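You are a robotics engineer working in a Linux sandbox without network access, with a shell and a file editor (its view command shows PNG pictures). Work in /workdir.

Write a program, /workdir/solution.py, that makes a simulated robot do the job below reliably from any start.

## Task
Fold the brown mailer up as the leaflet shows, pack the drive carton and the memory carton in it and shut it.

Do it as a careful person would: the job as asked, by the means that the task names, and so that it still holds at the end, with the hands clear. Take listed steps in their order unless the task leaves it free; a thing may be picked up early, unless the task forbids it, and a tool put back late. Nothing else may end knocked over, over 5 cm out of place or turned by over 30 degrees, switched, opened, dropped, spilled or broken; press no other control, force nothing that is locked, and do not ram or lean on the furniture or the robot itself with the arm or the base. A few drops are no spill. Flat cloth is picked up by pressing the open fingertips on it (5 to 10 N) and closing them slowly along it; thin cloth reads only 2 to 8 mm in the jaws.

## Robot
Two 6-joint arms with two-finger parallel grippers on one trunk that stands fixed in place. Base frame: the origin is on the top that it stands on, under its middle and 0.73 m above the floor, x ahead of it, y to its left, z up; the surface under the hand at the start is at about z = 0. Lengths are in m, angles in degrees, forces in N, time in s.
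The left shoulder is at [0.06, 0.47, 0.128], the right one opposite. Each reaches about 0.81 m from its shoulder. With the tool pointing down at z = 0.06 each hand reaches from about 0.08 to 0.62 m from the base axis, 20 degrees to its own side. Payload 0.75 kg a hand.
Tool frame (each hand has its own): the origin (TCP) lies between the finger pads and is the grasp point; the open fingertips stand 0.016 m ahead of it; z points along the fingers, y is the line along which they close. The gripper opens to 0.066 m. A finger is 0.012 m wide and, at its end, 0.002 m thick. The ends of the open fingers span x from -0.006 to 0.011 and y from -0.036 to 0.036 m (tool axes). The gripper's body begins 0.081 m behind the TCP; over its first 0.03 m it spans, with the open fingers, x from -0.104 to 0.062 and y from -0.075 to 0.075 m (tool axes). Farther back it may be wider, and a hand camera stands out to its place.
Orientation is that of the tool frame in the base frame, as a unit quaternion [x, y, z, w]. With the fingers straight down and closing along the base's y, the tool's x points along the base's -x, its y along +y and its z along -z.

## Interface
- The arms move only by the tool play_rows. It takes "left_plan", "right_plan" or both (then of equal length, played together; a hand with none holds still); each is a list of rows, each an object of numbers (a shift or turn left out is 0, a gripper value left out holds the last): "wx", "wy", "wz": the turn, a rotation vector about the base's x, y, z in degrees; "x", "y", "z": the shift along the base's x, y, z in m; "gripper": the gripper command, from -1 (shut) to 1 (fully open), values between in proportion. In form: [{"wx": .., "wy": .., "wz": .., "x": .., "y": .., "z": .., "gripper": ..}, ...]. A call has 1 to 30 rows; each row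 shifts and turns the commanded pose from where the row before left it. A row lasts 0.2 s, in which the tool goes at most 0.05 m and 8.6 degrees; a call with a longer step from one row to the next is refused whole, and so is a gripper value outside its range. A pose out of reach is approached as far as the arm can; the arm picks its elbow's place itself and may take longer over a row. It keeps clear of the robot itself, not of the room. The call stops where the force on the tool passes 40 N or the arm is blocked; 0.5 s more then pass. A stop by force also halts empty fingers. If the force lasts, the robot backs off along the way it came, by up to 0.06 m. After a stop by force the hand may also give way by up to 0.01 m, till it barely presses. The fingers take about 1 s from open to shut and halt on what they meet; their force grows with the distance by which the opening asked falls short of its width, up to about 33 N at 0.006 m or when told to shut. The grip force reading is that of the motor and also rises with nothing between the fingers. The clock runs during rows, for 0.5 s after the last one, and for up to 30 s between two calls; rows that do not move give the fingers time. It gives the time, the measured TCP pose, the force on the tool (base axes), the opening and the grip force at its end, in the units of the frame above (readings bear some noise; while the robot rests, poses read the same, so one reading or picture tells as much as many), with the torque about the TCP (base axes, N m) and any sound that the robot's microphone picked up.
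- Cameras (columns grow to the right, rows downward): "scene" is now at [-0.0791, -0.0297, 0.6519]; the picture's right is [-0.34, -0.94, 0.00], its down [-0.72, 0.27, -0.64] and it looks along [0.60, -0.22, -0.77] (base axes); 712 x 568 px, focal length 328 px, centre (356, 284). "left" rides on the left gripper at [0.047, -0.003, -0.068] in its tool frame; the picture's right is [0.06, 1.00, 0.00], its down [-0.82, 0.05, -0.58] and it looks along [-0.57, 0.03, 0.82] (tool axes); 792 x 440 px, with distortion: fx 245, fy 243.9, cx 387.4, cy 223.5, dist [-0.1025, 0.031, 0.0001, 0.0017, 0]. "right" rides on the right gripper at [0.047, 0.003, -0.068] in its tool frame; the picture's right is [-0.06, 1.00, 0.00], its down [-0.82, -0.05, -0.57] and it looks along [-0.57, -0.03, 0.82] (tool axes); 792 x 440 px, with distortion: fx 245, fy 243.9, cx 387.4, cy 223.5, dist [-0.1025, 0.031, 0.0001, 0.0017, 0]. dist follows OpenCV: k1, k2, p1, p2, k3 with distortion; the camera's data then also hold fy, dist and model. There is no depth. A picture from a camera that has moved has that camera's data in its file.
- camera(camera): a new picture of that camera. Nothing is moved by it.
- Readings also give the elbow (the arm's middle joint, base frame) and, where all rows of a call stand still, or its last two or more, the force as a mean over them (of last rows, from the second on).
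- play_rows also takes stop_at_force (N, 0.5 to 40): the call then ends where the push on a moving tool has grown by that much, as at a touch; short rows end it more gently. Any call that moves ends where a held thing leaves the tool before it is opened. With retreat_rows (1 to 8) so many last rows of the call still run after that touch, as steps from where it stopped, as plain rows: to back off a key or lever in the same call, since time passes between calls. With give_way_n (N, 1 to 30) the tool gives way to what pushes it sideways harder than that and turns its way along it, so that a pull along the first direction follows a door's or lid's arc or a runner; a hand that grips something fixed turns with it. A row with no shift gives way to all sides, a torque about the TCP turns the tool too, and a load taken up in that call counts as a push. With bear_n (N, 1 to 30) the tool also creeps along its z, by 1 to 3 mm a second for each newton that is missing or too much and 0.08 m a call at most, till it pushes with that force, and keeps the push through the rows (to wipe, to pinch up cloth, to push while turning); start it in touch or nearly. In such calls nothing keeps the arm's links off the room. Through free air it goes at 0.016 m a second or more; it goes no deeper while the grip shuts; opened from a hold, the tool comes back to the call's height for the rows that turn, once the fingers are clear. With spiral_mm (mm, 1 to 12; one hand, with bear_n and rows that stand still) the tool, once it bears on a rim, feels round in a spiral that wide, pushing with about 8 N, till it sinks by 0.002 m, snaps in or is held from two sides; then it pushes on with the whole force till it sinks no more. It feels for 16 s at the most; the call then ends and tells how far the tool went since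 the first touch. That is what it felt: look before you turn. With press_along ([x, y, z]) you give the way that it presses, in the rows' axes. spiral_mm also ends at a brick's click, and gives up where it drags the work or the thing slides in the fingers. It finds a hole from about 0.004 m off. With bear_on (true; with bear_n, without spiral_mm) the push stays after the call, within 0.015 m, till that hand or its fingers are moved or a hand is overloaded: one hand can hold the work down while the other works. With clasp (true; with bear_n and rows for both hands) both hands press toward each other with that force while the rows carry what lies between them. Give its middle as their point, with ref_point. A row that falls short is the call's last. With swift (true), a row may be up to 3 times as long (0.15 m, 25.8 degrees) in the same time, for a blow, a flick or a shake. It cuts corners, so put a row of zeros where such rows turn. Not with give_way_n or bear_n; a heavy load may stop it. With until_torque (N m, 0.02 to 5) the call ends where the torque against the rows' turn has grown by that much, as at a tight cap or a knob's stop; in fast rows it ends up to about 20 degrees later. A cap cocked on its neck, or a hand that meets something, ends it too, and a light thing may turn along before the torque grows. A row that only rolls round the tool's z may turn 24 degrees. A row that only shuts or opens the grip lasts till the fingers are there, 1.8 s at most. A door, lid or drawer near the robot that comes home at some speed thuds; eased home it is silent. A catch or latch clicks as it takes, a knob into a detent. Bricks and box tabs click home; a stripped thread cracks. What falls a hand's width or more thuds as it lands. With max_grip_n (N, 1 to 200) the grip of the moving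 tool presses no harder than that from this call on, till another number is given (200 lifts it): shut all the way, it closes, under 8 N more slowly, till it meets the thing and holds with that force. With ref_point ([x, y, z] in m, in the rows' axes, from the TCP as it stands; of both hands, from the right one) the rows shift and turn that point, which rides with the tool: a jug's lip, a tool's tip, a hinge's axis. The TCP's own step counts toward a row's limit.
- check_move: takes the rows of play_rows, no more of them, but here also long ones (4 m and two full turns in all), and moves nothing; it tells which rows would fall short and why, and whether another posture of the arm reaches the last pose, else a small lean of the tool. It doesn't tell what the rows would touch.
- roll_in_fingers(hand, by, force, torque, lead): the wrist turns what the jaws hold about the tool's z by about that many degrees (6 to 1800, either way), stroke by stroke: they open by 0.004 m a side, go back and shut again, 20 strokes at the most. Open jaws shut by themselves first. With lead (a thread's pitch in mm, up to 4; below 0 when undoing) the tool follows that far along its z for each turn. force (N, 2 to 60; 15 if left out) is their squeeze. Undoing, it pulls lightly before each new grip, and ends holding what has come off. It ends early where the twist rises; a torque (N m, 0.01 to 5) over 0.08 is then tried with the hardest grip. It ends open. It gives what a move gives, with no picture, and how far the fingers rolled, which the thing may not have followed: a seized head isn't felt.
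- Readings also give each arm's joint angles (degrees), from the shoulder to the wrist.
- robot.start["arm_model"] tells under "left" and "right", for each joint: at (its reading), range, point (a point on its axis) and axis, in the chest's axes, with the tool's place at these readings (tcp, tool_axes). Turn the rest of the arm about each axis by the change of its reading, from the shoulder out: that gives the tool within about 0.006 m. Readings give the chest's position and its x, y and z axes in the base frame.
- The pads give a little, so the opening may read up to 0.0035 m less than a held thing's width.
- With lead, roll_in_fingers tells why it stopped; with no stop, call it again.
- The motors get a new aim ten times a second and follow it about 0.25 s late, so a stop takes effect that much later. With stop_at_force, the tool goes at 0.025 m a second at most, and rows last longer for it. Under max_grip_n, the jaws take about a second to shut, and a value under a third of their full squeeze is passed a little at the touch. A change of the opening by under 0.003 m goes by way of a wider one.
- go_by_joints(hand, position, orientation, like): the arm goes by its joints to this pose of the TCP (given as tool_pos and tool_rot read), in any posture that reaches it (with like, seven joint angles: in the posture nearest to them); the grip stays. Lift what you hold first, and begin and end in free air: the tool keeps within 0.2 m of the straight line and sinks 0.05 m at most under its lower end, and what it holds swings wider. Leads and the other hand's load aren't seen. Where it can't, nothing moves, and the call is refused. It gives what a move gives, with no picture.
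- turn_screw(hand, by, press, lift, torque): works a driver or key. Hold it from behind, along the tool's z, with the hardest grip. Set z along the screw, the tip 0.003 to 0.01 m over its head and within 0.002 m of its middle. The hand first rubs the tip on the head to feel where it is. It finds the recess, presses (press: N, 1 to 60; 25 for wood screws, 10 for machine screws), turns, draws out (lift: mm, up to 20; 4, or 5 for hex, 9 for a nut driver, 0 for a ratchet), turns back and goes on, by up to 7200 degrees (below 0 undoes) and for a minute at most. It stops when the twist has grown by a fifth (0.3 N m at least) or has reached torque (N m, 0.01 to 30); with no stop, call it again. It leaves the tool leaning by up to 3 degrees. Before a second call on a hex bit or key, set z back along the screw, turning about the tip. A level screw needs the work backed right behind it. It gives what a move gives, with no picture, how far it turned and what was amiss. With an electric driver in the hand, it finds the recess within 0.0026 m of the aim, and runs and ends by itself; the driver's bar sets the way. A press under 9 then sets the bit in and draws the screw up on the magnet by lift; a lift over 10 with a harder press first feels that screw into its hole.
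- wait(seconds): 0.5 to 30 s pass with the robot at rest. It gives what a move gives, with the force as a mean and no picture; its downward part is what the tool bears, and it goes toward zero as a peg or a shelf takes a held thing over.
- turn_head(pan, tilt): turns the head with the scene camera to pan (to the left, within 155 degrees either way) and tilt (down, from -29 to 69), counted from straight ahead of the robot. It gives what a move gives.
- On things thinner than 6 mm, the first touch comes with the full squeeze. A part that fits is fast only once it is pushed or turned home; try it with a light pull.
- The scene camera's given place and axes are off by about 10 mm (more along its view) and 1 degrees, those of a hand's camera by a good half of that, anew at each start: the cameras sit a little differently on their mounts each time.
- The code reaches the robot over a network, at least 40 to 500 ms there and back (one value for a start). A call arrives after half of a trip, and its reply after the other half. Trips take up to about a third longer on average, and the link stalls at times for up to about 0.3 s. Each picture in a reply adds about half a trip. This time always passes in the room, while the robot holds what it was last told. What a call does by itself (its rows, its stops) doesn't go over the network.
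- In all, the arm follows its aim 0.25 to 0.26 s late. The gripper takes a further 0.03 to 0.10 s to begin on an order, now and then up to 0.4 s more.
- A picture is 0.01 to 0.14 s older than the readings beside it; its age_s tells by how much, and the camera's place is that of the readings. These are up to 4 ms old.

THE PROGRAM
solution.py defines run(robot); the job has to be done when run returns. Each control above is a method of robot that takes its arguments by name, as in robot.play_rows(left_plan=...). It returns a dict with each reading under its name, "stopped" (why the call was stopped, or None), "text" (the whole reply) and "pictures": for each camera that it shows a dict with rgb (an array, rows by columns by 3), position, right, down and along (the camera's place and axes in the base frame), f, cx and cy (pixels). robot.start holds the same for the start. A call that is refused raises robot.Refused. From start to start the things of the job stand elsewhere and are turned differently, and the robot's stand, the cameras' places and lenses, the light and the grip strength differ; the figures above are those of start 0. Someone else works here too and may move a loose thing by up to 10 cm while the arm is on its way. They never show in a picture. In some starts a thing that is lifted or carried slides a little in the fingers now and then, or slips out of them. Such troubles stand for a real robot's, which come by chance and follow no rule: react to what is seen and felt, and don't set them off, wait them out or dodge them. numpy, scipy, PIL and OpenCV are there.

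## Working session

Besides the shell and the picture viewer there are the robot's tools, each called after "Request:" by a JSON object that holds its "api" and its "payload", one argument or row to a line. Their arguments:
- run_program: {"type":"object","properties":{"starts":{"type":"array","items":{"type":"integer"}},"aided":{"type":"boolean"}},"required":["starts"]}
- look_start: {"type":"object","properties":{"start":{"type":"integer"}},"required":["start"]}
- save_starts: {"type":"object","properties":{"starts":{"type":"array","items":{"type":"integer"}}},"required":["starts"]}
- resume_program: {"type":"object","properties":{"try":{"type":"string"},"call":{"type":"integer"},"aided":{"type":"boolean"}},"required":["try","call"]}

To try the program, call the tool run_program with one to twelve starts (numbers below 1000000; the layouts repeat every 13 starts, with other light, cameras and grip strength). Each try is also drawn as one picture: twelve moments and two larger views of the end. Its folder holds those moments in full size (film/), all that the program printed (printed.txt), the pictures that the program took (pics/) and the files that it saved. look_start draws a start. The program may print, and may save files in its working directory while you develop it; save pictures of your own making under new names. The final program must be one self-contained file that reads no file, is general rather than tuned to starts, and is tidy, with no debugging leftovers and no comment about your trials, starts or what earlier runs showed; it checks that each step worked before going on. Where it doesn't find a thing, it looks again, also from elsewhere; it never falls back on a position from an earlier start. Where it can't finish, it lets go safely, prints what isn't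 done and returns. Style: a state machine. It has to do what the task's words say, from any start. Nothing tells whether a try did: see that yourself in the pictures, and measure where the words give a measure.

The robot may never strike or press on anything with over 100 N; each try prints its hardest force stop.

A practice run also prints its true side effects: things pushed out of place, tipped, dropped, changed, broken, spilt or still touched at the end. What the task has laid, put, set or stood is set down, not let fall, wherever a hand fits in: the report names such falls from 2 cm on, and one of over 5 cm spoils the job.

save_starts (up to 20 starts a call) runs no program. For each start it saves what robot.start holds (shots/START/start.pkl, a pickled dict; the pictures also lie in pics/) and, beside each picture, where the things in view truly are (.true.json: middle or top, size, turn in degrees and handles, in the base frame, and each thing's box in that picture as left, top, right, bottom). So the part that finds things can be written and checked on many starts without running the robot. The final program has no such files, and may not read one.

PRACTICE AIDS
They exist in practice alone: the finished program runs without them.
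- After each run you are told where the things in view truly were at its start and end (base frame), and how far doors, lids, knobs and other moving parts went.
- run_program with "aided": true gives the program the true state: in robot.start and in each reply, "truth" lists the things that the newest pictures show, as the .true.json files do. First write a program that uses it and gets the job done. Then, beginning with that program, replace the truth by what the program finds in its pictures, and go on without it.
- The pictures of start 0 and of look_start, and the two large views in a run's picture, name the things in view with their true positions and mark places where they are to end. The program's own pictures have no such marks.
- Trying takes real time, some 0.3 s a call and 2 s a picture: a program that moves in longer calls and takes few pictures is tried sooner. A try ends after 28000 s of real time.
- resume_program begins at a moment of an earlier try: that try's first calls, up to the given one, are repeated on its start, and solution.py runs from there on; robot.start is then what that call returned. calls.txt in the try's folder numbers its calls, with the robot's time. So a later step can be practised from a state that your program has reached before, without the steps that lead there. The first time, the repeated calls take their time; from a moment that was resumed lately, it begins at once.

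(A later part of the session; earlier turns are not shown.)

```bash
cd /workdir && cat src/core.py
```

```text
"""Folds a flat mailer into a box, packs two cartons in it and shuts it, with two arms."""
import re
from collections import Counter, namedtuple
from functools import lru_cache

import cv2
import numpy as np
from scipy.fft import fft2, ifft2, next_fast_len
from scipy.ndimage import map_coordinates
from scipy.optimize import least_squares
from scipy.spatial.transform import Rotation

HANDS = ("left", "right")
X, Y, Z = np.eye(3)


class Failed(Exception):
    """A step did not do what it should."""


# ---------------------------------------------------------------- poses (4 x 4 matrices)

def spin(vector):
    """Rotation matrix of a rotation vector in radians."""
    return cv2.Rodrigues(np.asarray(vector, float))[0]


def spin_of(matrix):
    return Rotation.from_matrix(matrix).as_rotvec()


def pose(position=(0, 0, 0), rotation=np.eye(3)):
    result = np.eye(4)
    result[:3, :3], result[:3, 3] = rotation, position
    return result


def turn(axis, degrees, point=(0, 0, 0)):
    """Turn about an axis through a point."""
    rotation = spin(np.radians(degrees) * np.asarray(axis, float))
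    return pose(point - rotation @ point, rotation)


def apply(frame, points):
    return np.asarray(points, float) @ frame[:3, :3].T + frame[:3, 3]


def yaw_of(frame):
    return np.degrees(np.arctan2(frame[1, 0], frame[0, 0]))


def on_table(x, y, yaw):
    return pose((x, y, 0)) @ turn(Z, yaw)


def cos_sin(degrees):
    return np.cos(np.radians(degrees)), np.sin(np.radians(degrees))


def pointing(heading, dip, roll=0):
    """Hand turned to a heading and dipped below level; without roll its jaws close level."""
    level = np.array([[0, 0, 1], [0, 1, 0], [-1, 0, 0]])
    return (turn(Z, heading) @ turn(Y, dip) @ turn(X, roll))[:3, :3] @ level


def between(a, b, share, point):
    """Pose on the way from a to b, along which the given tool point runs straight."""
    rotation = spin(share * spin_of(b[:3, :3] @ a[:3, :3].T)) @ a[:3, :3]
    return pose(apply(a, point) * (1 - share) + apply(b, point) * share - rotation @ point, rotation)


# ---------------------------------------------------------------- arms

TIP = np.array([0.003, 0, 0.016])
OPEN = 0.066


def jaws(opening):
    """The gripper command for an opening."""
    return float(np.clip(2 * opening / OPEN - 1, -1, 1))


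class Arm:
    """Kinematics of one arm, with the errors of its readings and the lag of its soft joints."""
    JOINTS = [0, 1, 3, 4, 5, 6]
    FRICTION = np.radians([0.15, 0.8, 0.65, 0.25, 0.3, 0.15])

    def __init__(self, hand, start):
        model, self.hand = start["arm_model"][hand], hand
        chest = pose(start["chest position"], np.transpose(start["chest axes"]))
        axes = np.array(model["axis"], float)[self.JOINTS] @ chest[:3, :3].T
        self.axes = axes / np.linalg.norm(axes, axis=1)[:, None]
        self.points = apply(chest, np.array(model["point"])[self.JOINTS])
        self.zero = np.radians(model["at"])[self.JOINTS]
        self.range = np.radians(model["range"])[self.JOINTS]
        self.rest = chest @ pose(model["tcp"], Rotation.from_matrix(np.transpose(model["tool_axes"])).as_matrix())
        self.offset = np.zeros(6)       # true joint angles less the read ones
        self.lag = np.zeros(6)          # read joint angles less the commanded ones, friction aside
        self.sense = np.zeros(6)        # the way each joint last turned
        self.read(start)
        self.command = self.reading
        self.aim = self.joints

    def chain(self, joints):
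        """Tool pose and Jacobian."""
        frame, axes, points = np.eye(4), [], []
        for axis, point, angle in zip(self.axes, self.points, joints - self.zero):
            axes.append(frame[:3, :3] @ axis)
            points.append(apply(frame, point))
            frame = frame @ turn(axis, np.degrees(angle), point)
        frame = frame @ self.rest
        return frame, np.c_[np.cross(axes, frame[:3, 3] - points), axes].T

    def solve(self, goal, joints):
        """Joint angles near the given ones that bring the tool to the goal."""
        for _ in range(30):
            frame, jacobian = self.chain(joints)
            error = np.r_[goal[:3, 3] - frame[:3, 3], spin_of(goal[:3, :3] @ frame[:3, :3].T)]
            if np.abs(error).max() < 2e-5:
                break
            step = np.linalg.solve(jacobian.T @ jacobian + 1e-5 * np.eye(6), jacobian.T @ error)
            joints = np.clip(joints + step / max(1, np.abs(step).max() / 0.4), *self.range.T)
        return joints

    def read(self, reply):
        hand = self.hand
        self.reading = pose(reply[hand + "_tool_pos"], Rotation.from_quat(reply[hand + "_tool_rot"]).as_matrix())
        self.read_joints = self.solve(self.reading, np.radians(reply[hand + "_joint angles"])[self.JOINTS])
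        self.opening = reply[hand + "_opening"]
        self.force = np.array(reply[hand + "_wrist_force"])

    @property
    def joints(self):
        return self.read_joints + self.offset

    @property
    def tool(self):
        return self.chain(self.joints)[0]

    @property
    def goal(self):
        return self.chain(self.aim)[0]

    def swing_to(self, goal):
        """The most that one of the big joints has to turn, in degrees: their drag reads as a force on the tool."""
        return np.degrees(np.abs(self.solve(goal, self.aim) - self.aim)[:3].max())

    def learn_lag(self):
        """Take the present shortfall of a free hand as the lag to be made up for."""
        commanded = self.solve(self.command, self.read_joints)
        self.lag = self.read_joints - commanded + self.FRICTION * self.sense
        self.aim = self.joints

    def row_to(self, goal, haste):
        """The next row of a plan: it leads the goal by the lag and the friction."""
        joints = self.solve(goal, self.aim)
        self.sense = np.clip(self.sense + np.clip((joints - self.aim) / np.radians(0.12), -haste, haste), -1, 1)
        self.aim = joints
        command = self.chain(joints - self.offset - self.lag + self.FRICTION * self.sense)[0]
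        shift = command[:3, 3] - self.command[:3, 3]
        twist = np.degrees(spin_of(command[:3, :3] @ self.command[:3, :3].T))
        shift /= max(1, np.linalg.norm(shift) / 0.049)
        twist /= max(1, np.linalg.norm(twist) / 8.5)
        self.command = pose(self.command[:3, 3] + shift, spin(np.radians(twist)) @ self.command[:3, :3])
        return dict(zip(("x", "y", "z", "wx", "wy", "wz"), map(float, np.r_[shift, twist])))


class Rig:
    """Both arms, moved in true coordinates."""

    def __init__(self, robot):
        self.robot = robot
        self.arms = {hand: Arm(hand, robot.start) for hand in HANDS}
        self.clicks = 0

    def call(self, name, **arguments):
        reply = getattr(self.robot, name)(**arguments)
        if "left_tool_pos" in reply:
            self.clicks += " ".join(re.findall(r"heard:.*", reply["text"])).count("click")
            for arm in self.arms.values():
                arm.read(reply)
        return reply

    def plan(self, paths, speed, grip, hold):
        """Rows that lead the hands through their poses in step, and the pose that each row is bound for."""
        last = {hand: self.arms[hand].goal for hand in paths}
        plans, bound = {hand: [] for hand in {*paths, *grip}}, []
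        opening = {hand: self.arms[hand].opening for hand in grip}
        for index in range(max(map(len, paths.values()), default=0)):
            goals = {hand: path[min(index, len(path) - 1)] for hand, path in paths.items()}
            shift = max(np.linalg.norm(apply(goals[hand], TIP) - apply(last[hand], TIP)) for hand in paths)
            twist = max(np.linalg.norm(spin_of(goals[hand][:3, :3] @ last[hand][:3, :3].T)) for hand in paths)
            swing = max(self.arms[hand].swing_to(goals[hand]) for hand in paths)
            count = int(max(shift / (0.2 * speed), np.degrees(twist) / min(6.5, 2 + 40 * speed), swing / (2 + 12 * speed))) + 1
            for step in range(1, count + 1):
                bound.append(index)
                for hand in paths:
                    goal = between(last[hand], goals[hand], step / count, TIP)
                    plans[hand].append(self.arms[hand].row_to(goal, haste=40 * speed))
                    if isinstance(grip.get(hand), list):
                        opening[hand] += (grip[hand][min(index, len(grip[hand]) - 1)] - opening[hand]) / (count + 1 - step)
                        plans[hand][-1]["gripper"] = jaws(opening[hand])
            last = goals
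        bound += [bound[-1] if bound else 0] * max(hold, not bound)
        for hand, plan in plans.items():
            plan += [{"x": 0.0} for _ in range(len(bound) - len(plan))]
            if hand in grip and not isinstance(grip[hand], list):
                plan[0]["gripper"] = jaws(grip[hand])
        return plans, bound

    def move(self, paths, speed=0.15, grip=None, free=True, hold=0, again=3, **options):
        """Leads the hands through their lists of poses; after a stop it goes on more slowly, a few times."""
        grip = grip or {}
        paths = {hand: list(path) if isinstance(path, list) else [path] for hand, path in paths.items()}
        for hand in paths:
            if free is True or hand in (free or ()):
                self.arms[hand].learn_lag()
        plans, bound = self.plan(paths, speed, grip, hold)
        for first in range(0, len(bound), 30):
            rows = {hand + "_plan": plan[first:first + 30] for hand, plan in plans.items()}
            reply = self.call("play_rows", **rows, **options)
            stopped = reply["stopped"] or ("out of reach" if "out of reach" in reply["text"] else None)
            if not stopped:
                continue
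            waiting = {hand: [arm.goal] for hand, arm in self.arms.items() if hand not in paths}
            for arm in self.arms.values():
                arm.command, arm.aim = arm.reading, arm.joints
            row = re.search(r"row (\d+)", stopped)
            again -= 2 if "force" in stopped else 1
            if again < 0 or not row:
                raise Failed("a hand does not get where it should: " + stopped.split(" (the readings")[0])
            index = bound[min(first + int(row[1]), len(bound)) - 1]
            paths = {**waiting, **{hand: path[min(index, len(path) - 1):] for hand, path in paths.items()}}
            grip = {hand: value[min(index, len(value) - 1):] if isinstance(value, list) else value for hand, value in grip.items()}
            return self.move(paths, 0.7 * speed, grip, False, hold, again, **options)

    def miss(self, hand, goal):
        return np.linalg.norm(apply(goal, TIP) - apply(self.arms[hand].tool, TIP))

    def place(self, paths, tolerance=0.0015, **options):
        """Moves free hands, then corrects them until they stand where they should."""
        self.move(paths, **options)
        goals = {hand: path[-1] if isinstance(path, list) else path for hand, path in paths.items()}
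        for _ in range(3):
            off = {hand: goal for hand, goal in goals.items() if self.miss(hand, goal) > tolerance}
            if off:
                self.move(off)
```

```bash
cd /workdir && head -c 28000 src/job.py
```

```text
# ---------------------------------------------------------------- the job
# Places are in mm here. They are written for the left side of the box and mirrored for the right.

HAND = {1: "left", -1: "right"}
MIRROR = np.diag([1.0, -1, 1, 1])
Carton = namedtuple("Carton", "name hue length width height place")
CARTONS = (Carton("drive carton", 108, 104, 54, 18, 30), Carton("memory carton", 65, 88, 46, 17, -35))
PLACE = {"x": 6, "y": 6, "yaw": 2}                              # how far a mailer on the table may be off
HELD = {"x": 7, "y": 6, "yaw": 3, "tilt": 3, "lift": 1.5, "roll": 1, "front": 3, "back": 4, "lid": 1.5}
TIPPED = {**HELD, "x": 18, "tilt": 9, "lift": 3, "front": 9, "back": 9}


def placed(position, rotation, point=TIP):
    """The pose of a hand that has a point of its own at the position."""
    return pose(np.asarray(position, float) / 1000 - rotation @ point, rotation)


def mirrored(frame, side):
    return frame if side > 0 else MIRROR @ frame @ MIRROR


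def fingertip(which, opening=OPEN):
    return TIP + [0, which * (opening / 2 + 0.001), 0]


def backed(tool, distance):
    return tool @ pose((0, 0, -distance / 1000))


def spot(panel, angles, point):
    """Where a point of the flat blank gets to when the creases are folded."""
    return apply(folded(panel, angles), np.asarray(point, float) / 1000) * 1000


def apart(a, b):
    """How far, at the most, the corners of two box frames lie from each other."""
    corners = np.array([(0.06, 0.1, 0), (-0.06, -0.1, 0), (0.06, -0.1, 0)])
    return np.linalg.norm(apply(a, corners) - apply(b, corners), axis=1).max() * 1000


def require(condition, problem):
    if not condition:
        raise Failed(problem)


class Job:
    """A state machine: each state is a method that checks its own work and names the next state."""

    def __init__(self, robot):
        self.rig = Rig(robot)
        self.arms = self.rig.arms
        self.eyes = Eyes(self.rig)
        self.shape = {"x": 280, "y": 40, "yaw": 0}      # what is known of the mailer
        self.side = -1                                  # the side that is being built
        self.holder = None                              # the hand that holds the mailer
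        self.clicks = Counter()
        self.packed = 0
        self.failures = Counter()

    def run(self, state="survey"):
        while state != "done":
            state = self.step(state)

    def step(self, state):
        try:
            return getattr(self, state)()
        except Failed as failure:
            print(f"{state}: {failure}")
            return "done"

    # ------------------------------------------------------------ tools of the states

    @property
    def box(self):
        return box_of(self.shape)

    def at(self, side, position, rotation, point=TIP):
        return self.box @ mirrored(placed(position, rotation, point), side)

    def over(self, side, position, heading, dip, point=TIP):
        """Like at, but heading and dip count from the table, however the box is tipped."""
        tipped = (turn(Z, -self.shape["yaw"]) @ self.box)[:3, :3]
        return self.at(side, position, mirrored(pose(rotation=tipped), side)[:3, :3].T @ pointing(heading, dip), point)

    @staticmethod
    def parked(side):
        return mirrored(placed((285, 285, 190), pointing(-40, 80)), side)

    def park(self, *sides):
        self.rig.move({HAND[side]: self.parked(side) for side in sides}, speed=0.2)

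    def doubts(self, shape):
        """How badly a shape goes with the table under it and with the hand that holds it."""
        frames = frames_of(shape)
        heights = np.einsum("nj,nj->n", frames[PIECE_PANEL, 2, :3], PIECE_MIDDLE) + frames[PIECE_PANEL, 2, 3]
        misfits = [min(heights.min() - 0.0005, 0) / 0.003]
        if self.holder:
            grasp = self.grasp_of(shape)
            misfits += [*(apply(grasp, TIP) - apply(self.grasp, TIP)) / [0.005, 0.005, 0.004], *(grasp - self.grasp)[:3, 1] / 0.09]
        return np.array(misfits)

    def look(self, spread, expect=None, hands=(), scan=None):
        """Brings what is known of the mailer up to date; tells how far it lay from where it was thought to."""
        views = [self.eyes.view(name) for name in ("scene", *hands)]
        guess = {**self.shape, **(expect or {})}
        fits = [fit_shape(views, guess, spread, self.doubts)]
        if not self.holder and agreement(views, fits[0][0]) < 0.7:
            fits += [fit_shape(views, other, {**spread, **PLACE}, self.doubts) for other in hunt_shape(views[:1], guess, 120, 30)]
        shape = max(fits, key=lambda fit: fit[1])[0]
        for name, angles in (scan or {}).items():
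            shape[name] = max(angles, key=lambda angle: evidence(views, {**shape, name: angle}, 2) - abs(angle - guess.get(name, 0)) / 10)
        if scan:
            shape = fit_shape(views, shape, {**spread, **dict.fromkeys(scan, 3)}, self.doubts)[0]
        self.fit = agreement(views, shape)
        require(self.fit > 0.45, "the mailer is not seen")
        self.shape = shape
        return apart(box_of(guess), self.box)

    def approach(self, paths, spread=PLACE, **options):
        """Brings hands to their places by the mailer and makes sure that it still lies there."""
        self.rig.place(paths(), **{"tolerance": 0.003, **options})
        shifted = self.look(spread)
        require(shifted < 20, "the mailer has been moved")
        if shifted > 2:
            self.rig.place({hand: path[-1] if isinstance(path, list) else path for hand, path in paths().items()}, tolerance=0.003)

    def hold(self, side, panel):
        """Notes that a hand holds a panel."""
        self.holder, self.held_panel, self.sink = HAND[side], panel, 0
        self.grasp = self.grasp_of(self.shape)

    def grasp_of(self, shape):
        """The holder's pose on the panel that it holds."""
        return np.linalg.inv(box_of(shape) @ folded(self.held_panel, shape)) @ self.arms[self.holder].tool

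    def carry(self, speed=0.1, sink=None, **goal):
        """The holder leads the mailer into another posture, aiming so many mm (sink) into the table."""
        def panel(posture):
            return box_of(posture) @ folded(self.held_panel, posture)

        start = {name: self.shape.get(name, 0) for name in ("x", "y", "yaw", "tilt", "roll", "lift", "front")}
        start["lift"] -= max(self.sink, 0)
        self.sink = self.sink if sink is None else sink
        goal = {**start, "roll": 0, "lift": -self.sink, **goal}
        grasp = np.linalg.inv(panel(start)) @ self.arms[self.holder].goal
        path = [panel({name: start[name] + share * (goal[name] - start[name]) for name in start}) @ grasp
                for share in np.linspace(0, 1, 5)[1:]]
        self.rig.move({self.holder: path}, speed, free=False, hold=2)
        self.shape.update(goal, lift=max(goal["lift"], 0))

    def lean(self, force=15):
        """The holder presses the tipped mailer down, so that the table keeps it from sliding."""
        for _ in range(4):
            lack = force - self.arms[self.holder].force[2]
            if lack > 2 and self.sink < 22:
                self.carry(0.03, sink=self.sink + min(lack, 7))

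    def tip(self, tilt, **goal):
        """Brings the mailer, lying on its back wall, to a tilt."""
        for _ in range(4):
            self.carry(0.05, tilt=tilt, **goal)
            self.lean()
            self.look(TIPPED, {"back": tilt} if self.side < 0 else {})
            if abs(self.shape["tilt"] - tilt) < 3:
                return
        raise Failed("the mailer does not lie on its back wall")

    # ------------------------------------------------------------ states

    def survey(self):
        """Finds the blank, and from its pictures the errors of the cameras and the joints."""
        self.rig.move({HAND[side]: self.parked(side) for side in HAND}, speed=0.2, grip=dict.fromkeys(HANDS, OPEN))
        for pan, tilt in ((0, 60), (0, 50), (-20, 58), (20, 58)):
            self.rig.call("turn_head", pan=pan, tilt=tilt)
            scene = self.eyes.view("scene")
            blank = hunt_shape([scene], {"x": 280, "y": 40, "yaw": 0}, 180, 66)[0]
            scene.camera = self.eyes.register(scene, blank)
            if agreement([scene], blank) > 0.7:
                break
        else:
            raise Failed("the flat mailer is not found")
        views = [scene]
        for position, bearing in (((250, 150, 150), (-60, 55, -80)), ((320, 100, 100), (-10, 90, -70)),
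                                  ((370, 230, 140), (-130, 55, -80)), ((360, 220, 140), (-90, 45, 30)),
                                  ((170, 90, 150), (-80, 55, 40)), ((245, 165, 110), (-30, 55, 100))):
            self.rig.move({HAND[side]: mirrored(placed(position, pointing(*bearing)), side) for side in HAND}, speed=0.2, hold=1)
            views += [self.eyes.view(hand) for hand in HANDS]
        self.park(1, -1)
        self.shape = self.eyes.calibrate(views, blank)
        require(np.median([agreement([view], self.shape) for view in views]) > 0.6, "the pictures of the blank disagree")
        return "align"

    def align(self):
        """Slides the blank under two fingertips to where both arms work best."""
        goal = {"x": 255, "y": 65, "yaw": 15}

        def tips(shape, height):
            return {HAND[side]: box_of(shape) @ placed((0, side * 84, height), pointing(-side * 80 - 0.7 * shape["yaw"], 62))
                    for side in HAND}

        self.look(PLACE)
        for _ in range(6):
            off = {name: goal[name] - self.shape[name] for name in goal}
            if max(abs(off["x"]), abs(off["y"]), 2 * abs(off["yaw"])) < 13:
                return "lift_ear"
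            self.approach(lambda: tips(self.shape, 25), grip=dict.fromkeys(HANDS, 0))
            beyond = {name: goal[name] + np.clip(0.3 * off[name], -6, 6) for name in goal}
            self.rig.move(tips(self.shape, -2), speed=0.04)
            self.rig.move(tips(beyond, -2), speed=0.05, free=False)
            self.rig.move(tips(beyond, 25), speed=0.05, free=False)
            self.look({"x": 12, "y": 12, "yaw": 4}, goal)
        raise Failed("the blank does not slide")

    def lift_ear(self):
        """The right hand pins the blank; a left fingertip bears on the edge of the front ear and raises it."""
        ear, lower = ("front ear", 1), fingertip(1)
        pin, rod = pointing(90, 55, 90), pointing(-149, 66, -90)
        edge, outward = np.array([112.0, 137, 0]), np.array([*cos_sin(31), 0])
        self.rig.move({"right": self.at(1, (-40, -60, 60), pin), "left": self.at(1, (90, 170, 80), pointing(-120, 75, -45))},
                      grip={"left": OPEN, "right": 0})
        self.rig.move({"right": self.at(1, (-35, 40, 30), pin), "left": self.at(1, edge + 12 * outward + 50 * Z, rod, lower)})
        for _ in range(4):
            self.approach(lambda: {"right": self.at(1, (-33, 50, 20), pin), "left": self.at(1, edge + 10 * outward + 12 * Z, rod, lower)})
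            radial = (apply(self.box, edge / 1000) - self.arms["left"].points[0]) * [1, 1, 0] @ self.box[:3, :3]
            radial /= np.linalg.norm(radial)
            push = -24 * (outward - 0.6 * (outward @ radial) * radial)
            self.rig.move({"right": self.at(1, (-33, 45, -15), pin), "left": self.at(1, edge + 10 * outward - 8 * Z, rod, lower)}, speed=0.04)
            self.rig.move({"left": self.at(1, edge + push - 5 * Z, rod, lower)}, speed=0.04, free=False)
            self.rig.move({"left": [self.at(1, spot(ear, {ear: angle, "front": angle / 4}, edge) + push, rod, lower)
                                    for angle in (15, 30, 42)]}, speed=0.03, free=False)
            self.rig.move({"left": self.at(1, edge + 20 * outward + 35 * Z, rod, lower), "right": self.at(1, (-33, 45, 20), pin)},
                          speed=0.06, free=False)
            self.look({**PLACE, "front": 1}, {ear: 28}, hands=["left"], scan={ear: range(0, 50, 3)})
            if self.shape[ear] > 17:
                return "raise_front"
        raise Failed("the front ear does not come off the table")

    def raise_front(self):
        """The left hand slips a finger under the raised ear, grips it and creases the front wall by it."""
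        ear, lower, pin = ("front ear", 1), fingertip(1), pointing(90, 55, 90)
        grasp = placed((88, 105, HALF), pointing(-120, 0, -90))
        scoop = (folded(ear, {ear: 58}) @ grasp)[:3, :3]

        def by_ear(front):
            return self.box @ folded(ear, {ear: min(80, 58 + 0.4 * front), "front": front}) @ grasp

        self.rig.place({"left": [self.at(1, (112, 165, 30), scoop, lower), self.at(1, (105, 160, 6), scoop, lower)],
                        "right": self.at(1, (0, -15, 20), pin)}, tolerance=0.003)
        self.rig.move({"right": self.at(1, (0, -20, -15), pin)}, speed=0.05)
        self.rig.move({"left": [self.at(1, (98, 135, 5), scoop, lower), self.at(1, (87, 102, 8), scoop, lower)]}, speed=0.05)
        self.rig.move({"left": by_ear(0)}, speed=0.025, grip={"left": 0}, free=False, hold=4)
        require(self.arms["left"].opening > 0.001, "the front ear is not gripped")
        self.rig.move({"left": [by_ear(front) for front in (15, 30, 45, 60, 72, 85)]}, speed=0.06, free=False, hold=3)
        self.rig.move({"left": by_ear(55)}, speed=0.06, free=False)
        self.rig.move({}, grip={"left": 0.03}, hold=3)
        self.rig.move({"left": backed(by_ear(55), 70)}, speed=0.08, free=False)
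        self.rig.move({"right": self.at(1, (0, -25, 40), pin)}, speed=0.06, free=False)
        self.rig.move({"right": self.at(1, (-40, -190, 130), pointing(40, 70)), "left": self.at(1, (80, 130, 120), pointing(-90, 85))})
        self.look({**PLACE, "front": 6, ear: 6}, {"front": 44, ear: 46}, scan={"front": range(0, 70, 4)})
        require(self.shape["front"] > 25, "the front wall does not stay up")
        return "grip_front"

    def grip_front(self):
        """The left hand takes the front wall upright between its jaws; it holds the mailer by it from now on."""
        hand = pointing(-90, 63)
        astride = lambda: self.at(1, (86, 45, 18), hand)
        self.approach(lambda: {"left": [backed(astride(), 85), backed(astride(), 50)]}, grip={"left": OPEN})
        self.rig.move({"left": astride()}, speed=0.06)
        self.rig.move({"left": self.at(1, (57, 45, 16), hand)}, speed=0.025, grip={"left": 0}, free=False, hold=4)
        require(0.001 < self.arms["left"].opening < 0.004, "the front wall is not gripped")
        self.look({**PLACE, "front": 1}, {"front": 90})
        self.hold(1, "front")
        return "raise_back"

    def raise_back(self):
        """The right hand pins the back wall while the left tips the floor up and over against it."""
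        pin = pointing(-30, 50, -30)
        self.carry(x=360, y=60, yaw=4)
        self.look(HELD)
        flat = dict(self.shape)
        self.rig.place({"right": [self.at(-1, (-114, 130, 90), pin), self.at(-1, (-114, 80, 20), pin)]}, grip={"right": 0}, tolerance=0.003)
        self.rig.move({"right": self.at(-1, (-112, 82, -12), pin)}, speed=0.04)
        self.carry(tilt=50, front=50)
        self.carry(tilt=95, front=30, sink=8)
        self.lean()
        self.rig.move({"right": [box_of(flat) @ mirrored(placed(position, pin), -1)
                                 for position in ((-118, 84, 10), (-170, 140, 20), (-150, 230, 90))]}, speed=0.08, free=False)
        self.carry(tilt=120)
        self.carry(tilt=60, front=50, sink=0, x=375)
        self.carry(tilt=0, front=90)
        self.carry(x=299, yaw=0)
        self.look({**HELD, "back": 3}, {"back": 53}, scan={"back": range(0, 80, 2)})
        require(self.shape["back"] > 40, "the back wall does not stay up")
        return "fold_ears"

    def fold_ears(self):
        """The free hand pushes the two ears of its side far round, so that they stay about square."""
        side = self.side
        ears = [("back ear", side), ("front ear", side)][::side]
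        for _ in range(3):
            for ear in ears:
                if self.shape.get(ear, 0) < 60:
                    self.push_ear(ear[0])
            self.rig.move({HAND[side]: self.at(side, (0, 205, 75), pointing(-90, 80))}, grip={HAND[side]: OPEN}, hold=2)
            self.look(HELD, dict.fromkeys(ears, 78), hands=[HAND[side]], scan=dict.fromkeys(ears, range(0, 100, 4)))
            if min(self.shape[ear] for ear in ears) >= 60:
                self.rig.move({HAND[side]: self.at(side, (40, 250, 120), pointing(-90, 70))}, grip={HAND[side]: 0})
                return "lay_back"
        raise Failed(f"the ears on the {HAND[side]} do not stay folded")

    def push_ear(self, name):
        side, hand = self.side, HAND[self.side]
        wall, way = ("front", 1) if name == "front ear" else ("back", -1)

        def tip(angle):
            return spot((name, 1), {wall: self.shape[wall], (name, 1): angle}, (way * 96, 133, -3))

        def finger(angle):
            swing = 25 * np.clip(angle / 90, 0, 1) * (self.shape["back"] > 70)
            return pointing(-90, 45, -90) if way > 0 else pointing(-100 - swing, 42, -90)

        behind = tip(-25) + 14 * min(way, 0) * X
        self.rig.place({hand: [self.at(side, behind + (0, 45, 20), finger(0)), self.at(side, behind + 3 * Z, finger(0))]},
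                       tolerance=0.004, grip={hand: 0})
        self.rig.place({hand: [self.at(side, tip(angle), finger(angle)) for angle in (0, 30, 60, 90, 120, 155)]}, speed=0.08, tolerance=0.004)
        self.rig.move({hand: [self.at(side, tip(100), finger(100)), self.at(side, (way * 25, 170, 50), finger(0))]}, speed=0.1, free=False)

    def lay_back(self):
        """Tips the mailer onto its back wall, short of square: the ears then stand clear of the side wall's crease."""
        if self.side < 0:
            self.carry(tilt=45, front=70, sink=-8, x=390, y=60, yaw=3)
            self.carry(tilt=88, front=78, sink=-10, x=410)
            self.carry(0.05, sink=6)
            self.look(TIPPED, {"back": 88})
            require(self.shape["tilt"] > 70, "the mailer does not tip onto its back wall")
            self.lean()
            self.tip(80, front=78)
        else:
            self.carry(tilt=86, sink=4, x=399)
            self.look(HELD)
        return "raise_side"

    def raise_side(self):
        """A fingertip sweeps the side wall up against the ears."""
        side = self.side
        hand = HAND[side]

        def behind(angle, reach):
            cos, sin = cos_sin(angle)
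            return 37, 98 + reach * cos + 6 * sin, HALF + reach * sin - 6 * cos

        self.rig.place({hand: [self.over(side, (100, 220, 40), -100, 60), self.over(side, (100, 260, -30), -115, 60),
                               self.over(side, (35, 200, -25), -115, 60)]}, grip={hand: 0}, tolerance=0.004)
        self.rig.move({hand: [self.over(side, behind(angle, reach), heading, dip) for angle, reach, heading, dip in (
            (0, 100, -115, 60), (20, 100, -115, 60), (40, 100, -115, 60), (60, 95, -105, 50), (88, 85, -105, 50))]}, speed=0.06, free=False)
        self.rig.move({hand: self.over(side, (35, 175, 70), -100, 55)})
        self.look({**HELD, ("outer", side): 6}, {("outer", side): 52, ("front ear", side): 87, ("back ear", side): 87},
                  scan={("outer", side): range(0, 90, 4)})
        require(self.shape["outer", side] > 30, f"the {hand} side wall does not stay up")
        return "roll_inner"

    def span(self, outer, inner, x=-5, dip=22):
        """The pose and opening that put the working hand's fingertips at two (y, z) places in the box."""
        gap = np.subtract(outer, inner)
        opening = (np.hypot(*gap) - 2) / 1000
        return self.over(self.side, (x, *inner), np.degrees(np.arctan2(gap[1], gap[0])), dip, fingertip(-1, opening)), opening

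    def stroke(self, spans, exact=False, **options):
        hand = HAND[self.side]
        poses, openings = map(list, zip(*spans))
        if exact:
            self.rig.place({hand: poses}, grip={hand: openings}, **options)
        else:
            self.rig.move({hand: poses}, grip={hand: openings}, free=False, **options)

    def roll_inner(self):
        """One finger keeps the outer wall upright while the other rolls the inner wall over and down to its slots."""
        side = self.side
        hand, outer, top, inner = HAND[side], ("outer", side), ("top", side), ("inner", side)
        spread = {**HELD, outer: 3, top: 8, inner: 8}
        clicks = self.rig.clicks
        self.stroke([(self.over(side, position, heading, dip), 0.05) for position, heading, dip in (
            ((20, 190, 40), -95, 55), ((20, 200, 40), -70, 68), ((0, 200, 40), -35, 55))]
                    + [self.span((212, 26), (172, 58), dip=30)], exact=True, tolerance=0.003)
        self.stroke([self.span((174, 39), (135, 72), dip=27), self.span((139, 45), (102, 81))], speed=0.06)
        self.shape.update({outer: 89, top: 4, inner: 3, ("front ear", side): 90, ("back ear", side): 90})
        self.tip(90, **({"front": 90} if side < 0 else {}))
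        self.stroke([self.span((122, 48), (85, 84)), self.span((102, 50), (64, 85)), self.span((100, 46), (54, 72))], speed=0.04)
        self.look(spread, {top: 60, inner: 13})
        self.stroke([self.span((100, 38), (54, 56)), self.span((100, 25), (63, 35), -12, 26)], speed=0.04)
        self.look(spread, {top: 80, inner: 40})
        self.stroke([self.span((101, 12), (76, 12), -18, 28)], exact=True, speed=0.04, tolerance=0.002)
        self.stroke([self.span((101, 22), (84, 22), -18, 28), self.span((101, 32), (88.5, 32), -18, 28)], speed=0.015)
        self.look(spread, {outer: 90, top: 78, inner: 100})
        if self.rig.clicks < clicks + 2:
            self.seat_tabs()
        self.clicks[side] += self.rig.clicks - clicks
        self.shape.update({outer: 90, top: 80, inner: 100})
        return "hand_over" if side < 0 else "set_down"

    def seat_tabs(self):
        """Squeezes the double wall, then leans on it with a light grip: its foot swings over the slots."""
        hand = HAND[self.side]
        self.rig.move({}, grip={hand: 0}, hold=5)
        self.rig.move({}, grip={hand: 0}, hold=5, max_grip_n=10)
        upright, pivot = self.arms[hand].tool, apply(self.box, (0, self.side * 0.094, 0.045))
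        self.rig.move({hand: [turn(self.side * self.box[:3, 0], angle, pivot) @ upright for angle in (5, 10, 15, 19)]},
                      speed=0.02, hold=2, free=False)
        self.rig.move({hand: upright}, grip={hand: 0.02}, hold=3, free=False, max_grip_n=200)

    def hand_over(self):
        """The right hand takes the finished right wall, and stands the mailer up for its left side."""
        self.rig.place({"right": self.over(-1, (-10, 94.5, 14), 0, 30)}, grip={"right": 0.024}, speed=0.06)
        self.rig.move({}, grip={"right": 0}, hold=5)
        require(0.006 < self.arms["right"].opening < 0.012, "the right wall is not double")
        self.rig.move({}, grip={"left": 0.04}, hold=3)
        self.rig.move({"left": backed(self.arms["left"].goal, 80)}, speed=0.08)
        self.rig.move({"left": [self.over(1, (80, 130, 100), -30, 50), self.parked(1)]})
        self.holder = None
        self.look(HELD)
        self.hold(-1, "floor")
        self.carry(tilt=0, sink=2, x=309, y=0, yaw=0)
        self.look(HELD)
        self.side = 1
        return "fold_ears"

    def set_down(self):
        """Stands the folded box on the table and lets go of it."""
        self.rig.move({"left": self.over(1, (15, 98, 90), -5, 30)}, speed=0.08, grip={"left": 0.024})
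        self.rig.move({"left": [self.over(1, (25, 150, 95), -20, 40), self.over(1, (60, 230, 60), -50, 65)]}, speed=0.1)
        self.look(HELD)
        self.carry(tilt=0, sink=3, x=255, y=0, yaw=0)
        self.rig.move({}, grip={"right": 0.024}, hold=3)
        self.rig.move({"right": backed(self.arms["right"].goal, 80)}, speed=0.06)
        self.rig.move({"right": self.at(-1, (60, 200, 150), pointing(-60, 75))})
        self.holder = None
        self.look({"x": 10, "y": 8, "yaw": 3, "back": 2, "front": 1}, {"lift": 0, "roll": 0, "tilt": 0, "back": 85, "front": 84, "lid": 0})
        return "press_tabs"

    def press_tabs(self):
        """Presses down each side wall whose tabs have not been heard to click."""
        for side, hand in HAND.items():
            for x in (30, 15):
                if self.clicks[side] >= 2:
                    break
                clicks, finger = self.rig.clicks, pointing(-90, 80)
                self.approach(lambda: {hand: [self.at(side, (60, 170, 130), finger), self.at(side, (x, 93, 110), finger),
                                              self.at(side, (x, 93, 76), finger)]}, grip={hand: 0}, tolerance=0.0015)
                self.rig.move({hand: self.at(side, (x, 93, 50), finger)}, speed=0.03, hold=2)
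                self.rig.move({hand: [self.at(side, (x, 93, 100), finger), self.at(side, (60, 200, 150), finger)]}, speed=0.08, free=False)
                self.clicks[side] += self.rig.clicks - clicks
            require(self.clicks[side] >= 2, f"the tabs of the {hand} wall do not click")
        return "pack"

    def pack(self):
        """The right hand sets the next carton down in the box."""
        carton, down = CARTONS[self.packed], pointing(0, 90)
        self.park(1, -1)
        self.look({**PLACE, "back": 2})
        place = self.locate(carton, "scene")
        for height in (130, 60, 60, 60):
            self.rig.place({"right": place @ placed((15, 0, height), down)}, grip={"right": OPEN})
            before, place = place, self.locate(carton, "right")
            if height < 100 and apart(before, place) < 12:
                break
        self.rig.place({"right": place @ placed((15, 0, 30), down)})
        self.rig.move({"right": place @ placed((15, 0, 6), down)}, speed=0.06)
        self.rig.move({}, grip={"right": 0}, hold=5)
        gripped = lambda: abs(self.arms["right"].opening * 1000 + 2 - carton.width) < 4
        require(gripped(), f"the {carton.name} is not gripped")
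        inside = lambda x, z: self.at(1, (x, carton.place, z), down)
        self.rig.move({"right": [place @ placed((15, 0, 120), down), self.at(1, (40, -150, 125), pointing(25, 90))]})
        self.approach(lambda: {"right": [inside(30, 100), inside(15, 82)]}, tolerance=0.0015)
        require(gripped(), f"the {carton.name} has slipped out")
        self.rig.move({"right": inside(15, 40)}, speed=0.05)
        self.rig.place({"right": inside(13, 12)}, speed=0.05)
        self.rig.move({}, grip={"right": carton.width / 1000 + 0.006}, hold=4)
        self.rig.move({"right": [inside(15, 50), inside(30, 110)]}, speed=0.08)
        self.look(PLACE)
        self.rig.move({"right": self.at(-1, (40, 170, 150), pointing(-30, 80))})
        self.packed += 1
        return "pack" if self.packed < len(CARTONS) else "fold_wings"

    def locate(self, carton, camera):
        place = find_carton(self.eyes.view(camera), carton, 0.004)
        require(place is not None, f"the {carton.name} is not seen")
        return place @ turn(Z, 180 * (abs((yaw_of(place) - 30 + 180) % 360 - 180) > 90))

    def on_wing(self, side, wing, lid, back, reach=31):
        cos, sin = cos_sin(10)
        grasp = placed((-197, 86.8 + reach, HALF), np.array([[sin, 0, cos], [cos, 0, -sin], [0, 1, 0]]))
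        return self.box @ mirrored(folded(("wing", 1), {"back": back, "lid": lid, ("wing", 1): wing}) @ grasp, side)

    def fold_wings(self):
        """Each hand grips a wing of the lid and folds it; together they lead the wings into the box."""
        self.park(1, -1)
        self.look({**PLACE, "back": 2, "lid": 1})
        back = lambda: self.shape["back"] + self.shape["lid"]
        self.approach(lambda: {HAND[side]: [backed(self.on_wing(side, 0, 0, back(), 60), 110), backed(self.on_wing(side, 0, 0, back()), 45)]
                               for side in HAND}, grip=dict.fromkeys(HANDS, 0.04))
        self.rig.place({HAND[side]: self.on_wing(side, 0, 0, back()) for side in HAND}, speed=0.08, tolerance=
```

```bash
cd /workdir && tail -c +28001 src/job.py
```

```text
0.003)
        self.rig.move({}, grip=dict.fromkeys(HANDS, 0), hold=5)
        require(min(arm.opening for arm in self.arms.values()) > 0.001, "the lid's wings are not gripped")
        self.shape.update(x=232, y=0, yaw=0)
        for rows, speed in ((((0, 0, back()), (25, 0, 84), (50, 0, 84), (72, 0, 84), (94, 0, 84)), 0.08),
                            (((94, 20, 88), (93, 35, 88), (91, 55, 88)), 0.06)):
            self.rig.move({HAND[side]: [self.on_wing(side, *row) for row in rows] for side in HAND}, speed, free=False, hold=1)
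        self.look({**PLACE, "back": 1, "lid": 4}, {"back": 87, "lid": 57, ("wing", 1): 88, ("wing", -1): 88})
        require(self.shape["lid"] > 48, "the wings do not go into the box")
        return "fold_flap"

    def leave_wing(self, side):
        hand = HAND[side]
        self.rig.move({}, grip={hand: 0.036}, hold=3)
        behind = backed(self.arms[hand].goal, 38)
        self.rig.move({hand: behind}, speed=0.06, free=False)
        self.rig.move({hand: pose(side * 0.07 * self.box[:3, 1]) @ behind})

    def on_lid(self, lid, gap):
        return self.at(-1, spot("lid", {"back": 89, "lid": lid}, (-157, 0, -gap)), pointing(-70, 55))

    def on_flap(self, flap, lid, twist=0):
        """The left hand's grip on the flap's end, turned by so many degrees more than the flap."""
        cos, sin = cos_sin(35)
        grip = np.array([-273, 72, HALF])
        grasp = turn(Y, twist, grip / 1000) @ placed(grip, np.array([[cos, 0, -sin], [-sin, 0, -cos], [0, 1, 0]]))
        return self.box @ folded("flap", {"back": 89, "lid": lid, "flap": flap}) @ grasp

    def flap_in_hand(self):
        """The flap's angle, from where the left fingertips are beside the lid."""
        x, _, z = apply(np.linalg.inv(self.box @ folded("lid", self.shape)) @ self.arms["left"].tool, TIP) * 1000
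        return np.degrees(np.arctan2(z - HALF, PANELS["flap"][2][0] - x))

    def fold_flap(self):
        """The left hand grips the tuck flap and bends it under the lid, while a right fingertip bears on the lid."""
        self.leave_wing(1)
        self.hold(-1, "floor")
        self.carry(0.06, x=235, y=5, yaw=-22)
        self.holder = None
        self.rig.move({"left": self.at(1, (40, 190, 170), pointing(-130, 35))}, grip={"left": 0.05})
        self.look({"x": 10, "y": 10, "yaw": 5, "back": 1, "lid": 3})
        lid = self.shape["lid"] + self.shape["back"] - 89
        self.rig.place({"left": [pose(gap * self.box[:3, 1]) @ self.on_flap(0, lid) for gap in (0.08, 0.03)]}, tolerance=0.003)
        self.rig.place({"left": self.on_flap(0, lid)}, speed=0.08)
        self.rig.move({}, grip={"left": 0}, hold=5)
        require(self.arms["left"].opening > 0.001, "the tuck flap is not gripped")
        self.leave_wing(-1)
        self.rig.place({"right": [self.at(-1, (60, 170, 190), pointing(-120, 55)), self.on_lid(lid, 70), self.on_lid(lid, 12)]}, grip={"right": 0})
        self.rig.move({"right": self.on_lid(54, -4)}, speed=0.04)
        self.rig.move({"left": [self.on_flap(flap, 54, flap / 8) for flap in (20, 40, 60, 80)]}, speed=0.08, free=False, hold=1)
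        for twist in (12, 18, 24):
            self.rig.move({"left": self.on_flap(104, 54, twist), "right": self.on_lid(54, -4)}, speed=0.04, free=False, hold=2)
            self.look({**PLACE, "back": 1, "lid": 3}, {"flap": 100})
            self.shape["flap"], self.twist = self.flap_in_hand(), twist
            print("flap", self.shape["flap"])
            if self.shape["flap"] > 98:
                return "shut_lid"
        raise Failed("the tuck flap does not bend under the lid")

    def shut_lid(self):
        """Both hands lower the lid until the flap is behind the front wall; then a fingertip presses it home."""
        press = pointing(-100, 40)
        self.rig.move({"left": [self.on_flap(104, lid, self.twist) for lid in (62, 69)],
                       "right": [self.on_lid(lid, -4) for lid in (62, 69)]}, speed=0.03, free=False, hold=2)
        self.rig.move({"left": self.on_flap(94, 69), "right": self.on_lid(72, -5)}, speed=0.03, free=False, grip={"left": 0.01}, hold=3)
        self.rig.move({"left": backed(self.on_flap(94, 69), 45)}, speed=0.05, free=False)
        self.rig.move({"right": self.on_lid(82, -6)}, speed=0.03, free=False, hold=1)
        self.look({**PLACE, "back": 1, "lid": 5}, {"lid": 78}, scan={"flap": range(30, 110, 5)})
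        self.rig.place({"left": [self.at(1, (60, 130, 130), press), self.at(1, (40, 60, 115), press)]}, grip={"left": 0}, tolerance=0.004)
        self.rig.move({"left": self.at(1, (42, 60, 56), press)}, speed=0.04, hold=3)
        self.rig.move({"left": self.at(1, (42, 60, 100), press), "right": self.at(-1, (-25, 0, 110), pointing(-70, 55))}, speed=0.05, free=False)
        self.park(1, -1)
        self.look({**PLACE, "lid": 5}, {"lid": 93, "flap": 84})
        require(self.shape["lid"] > 85, "the lid does not stay shut")
        return "done"
```

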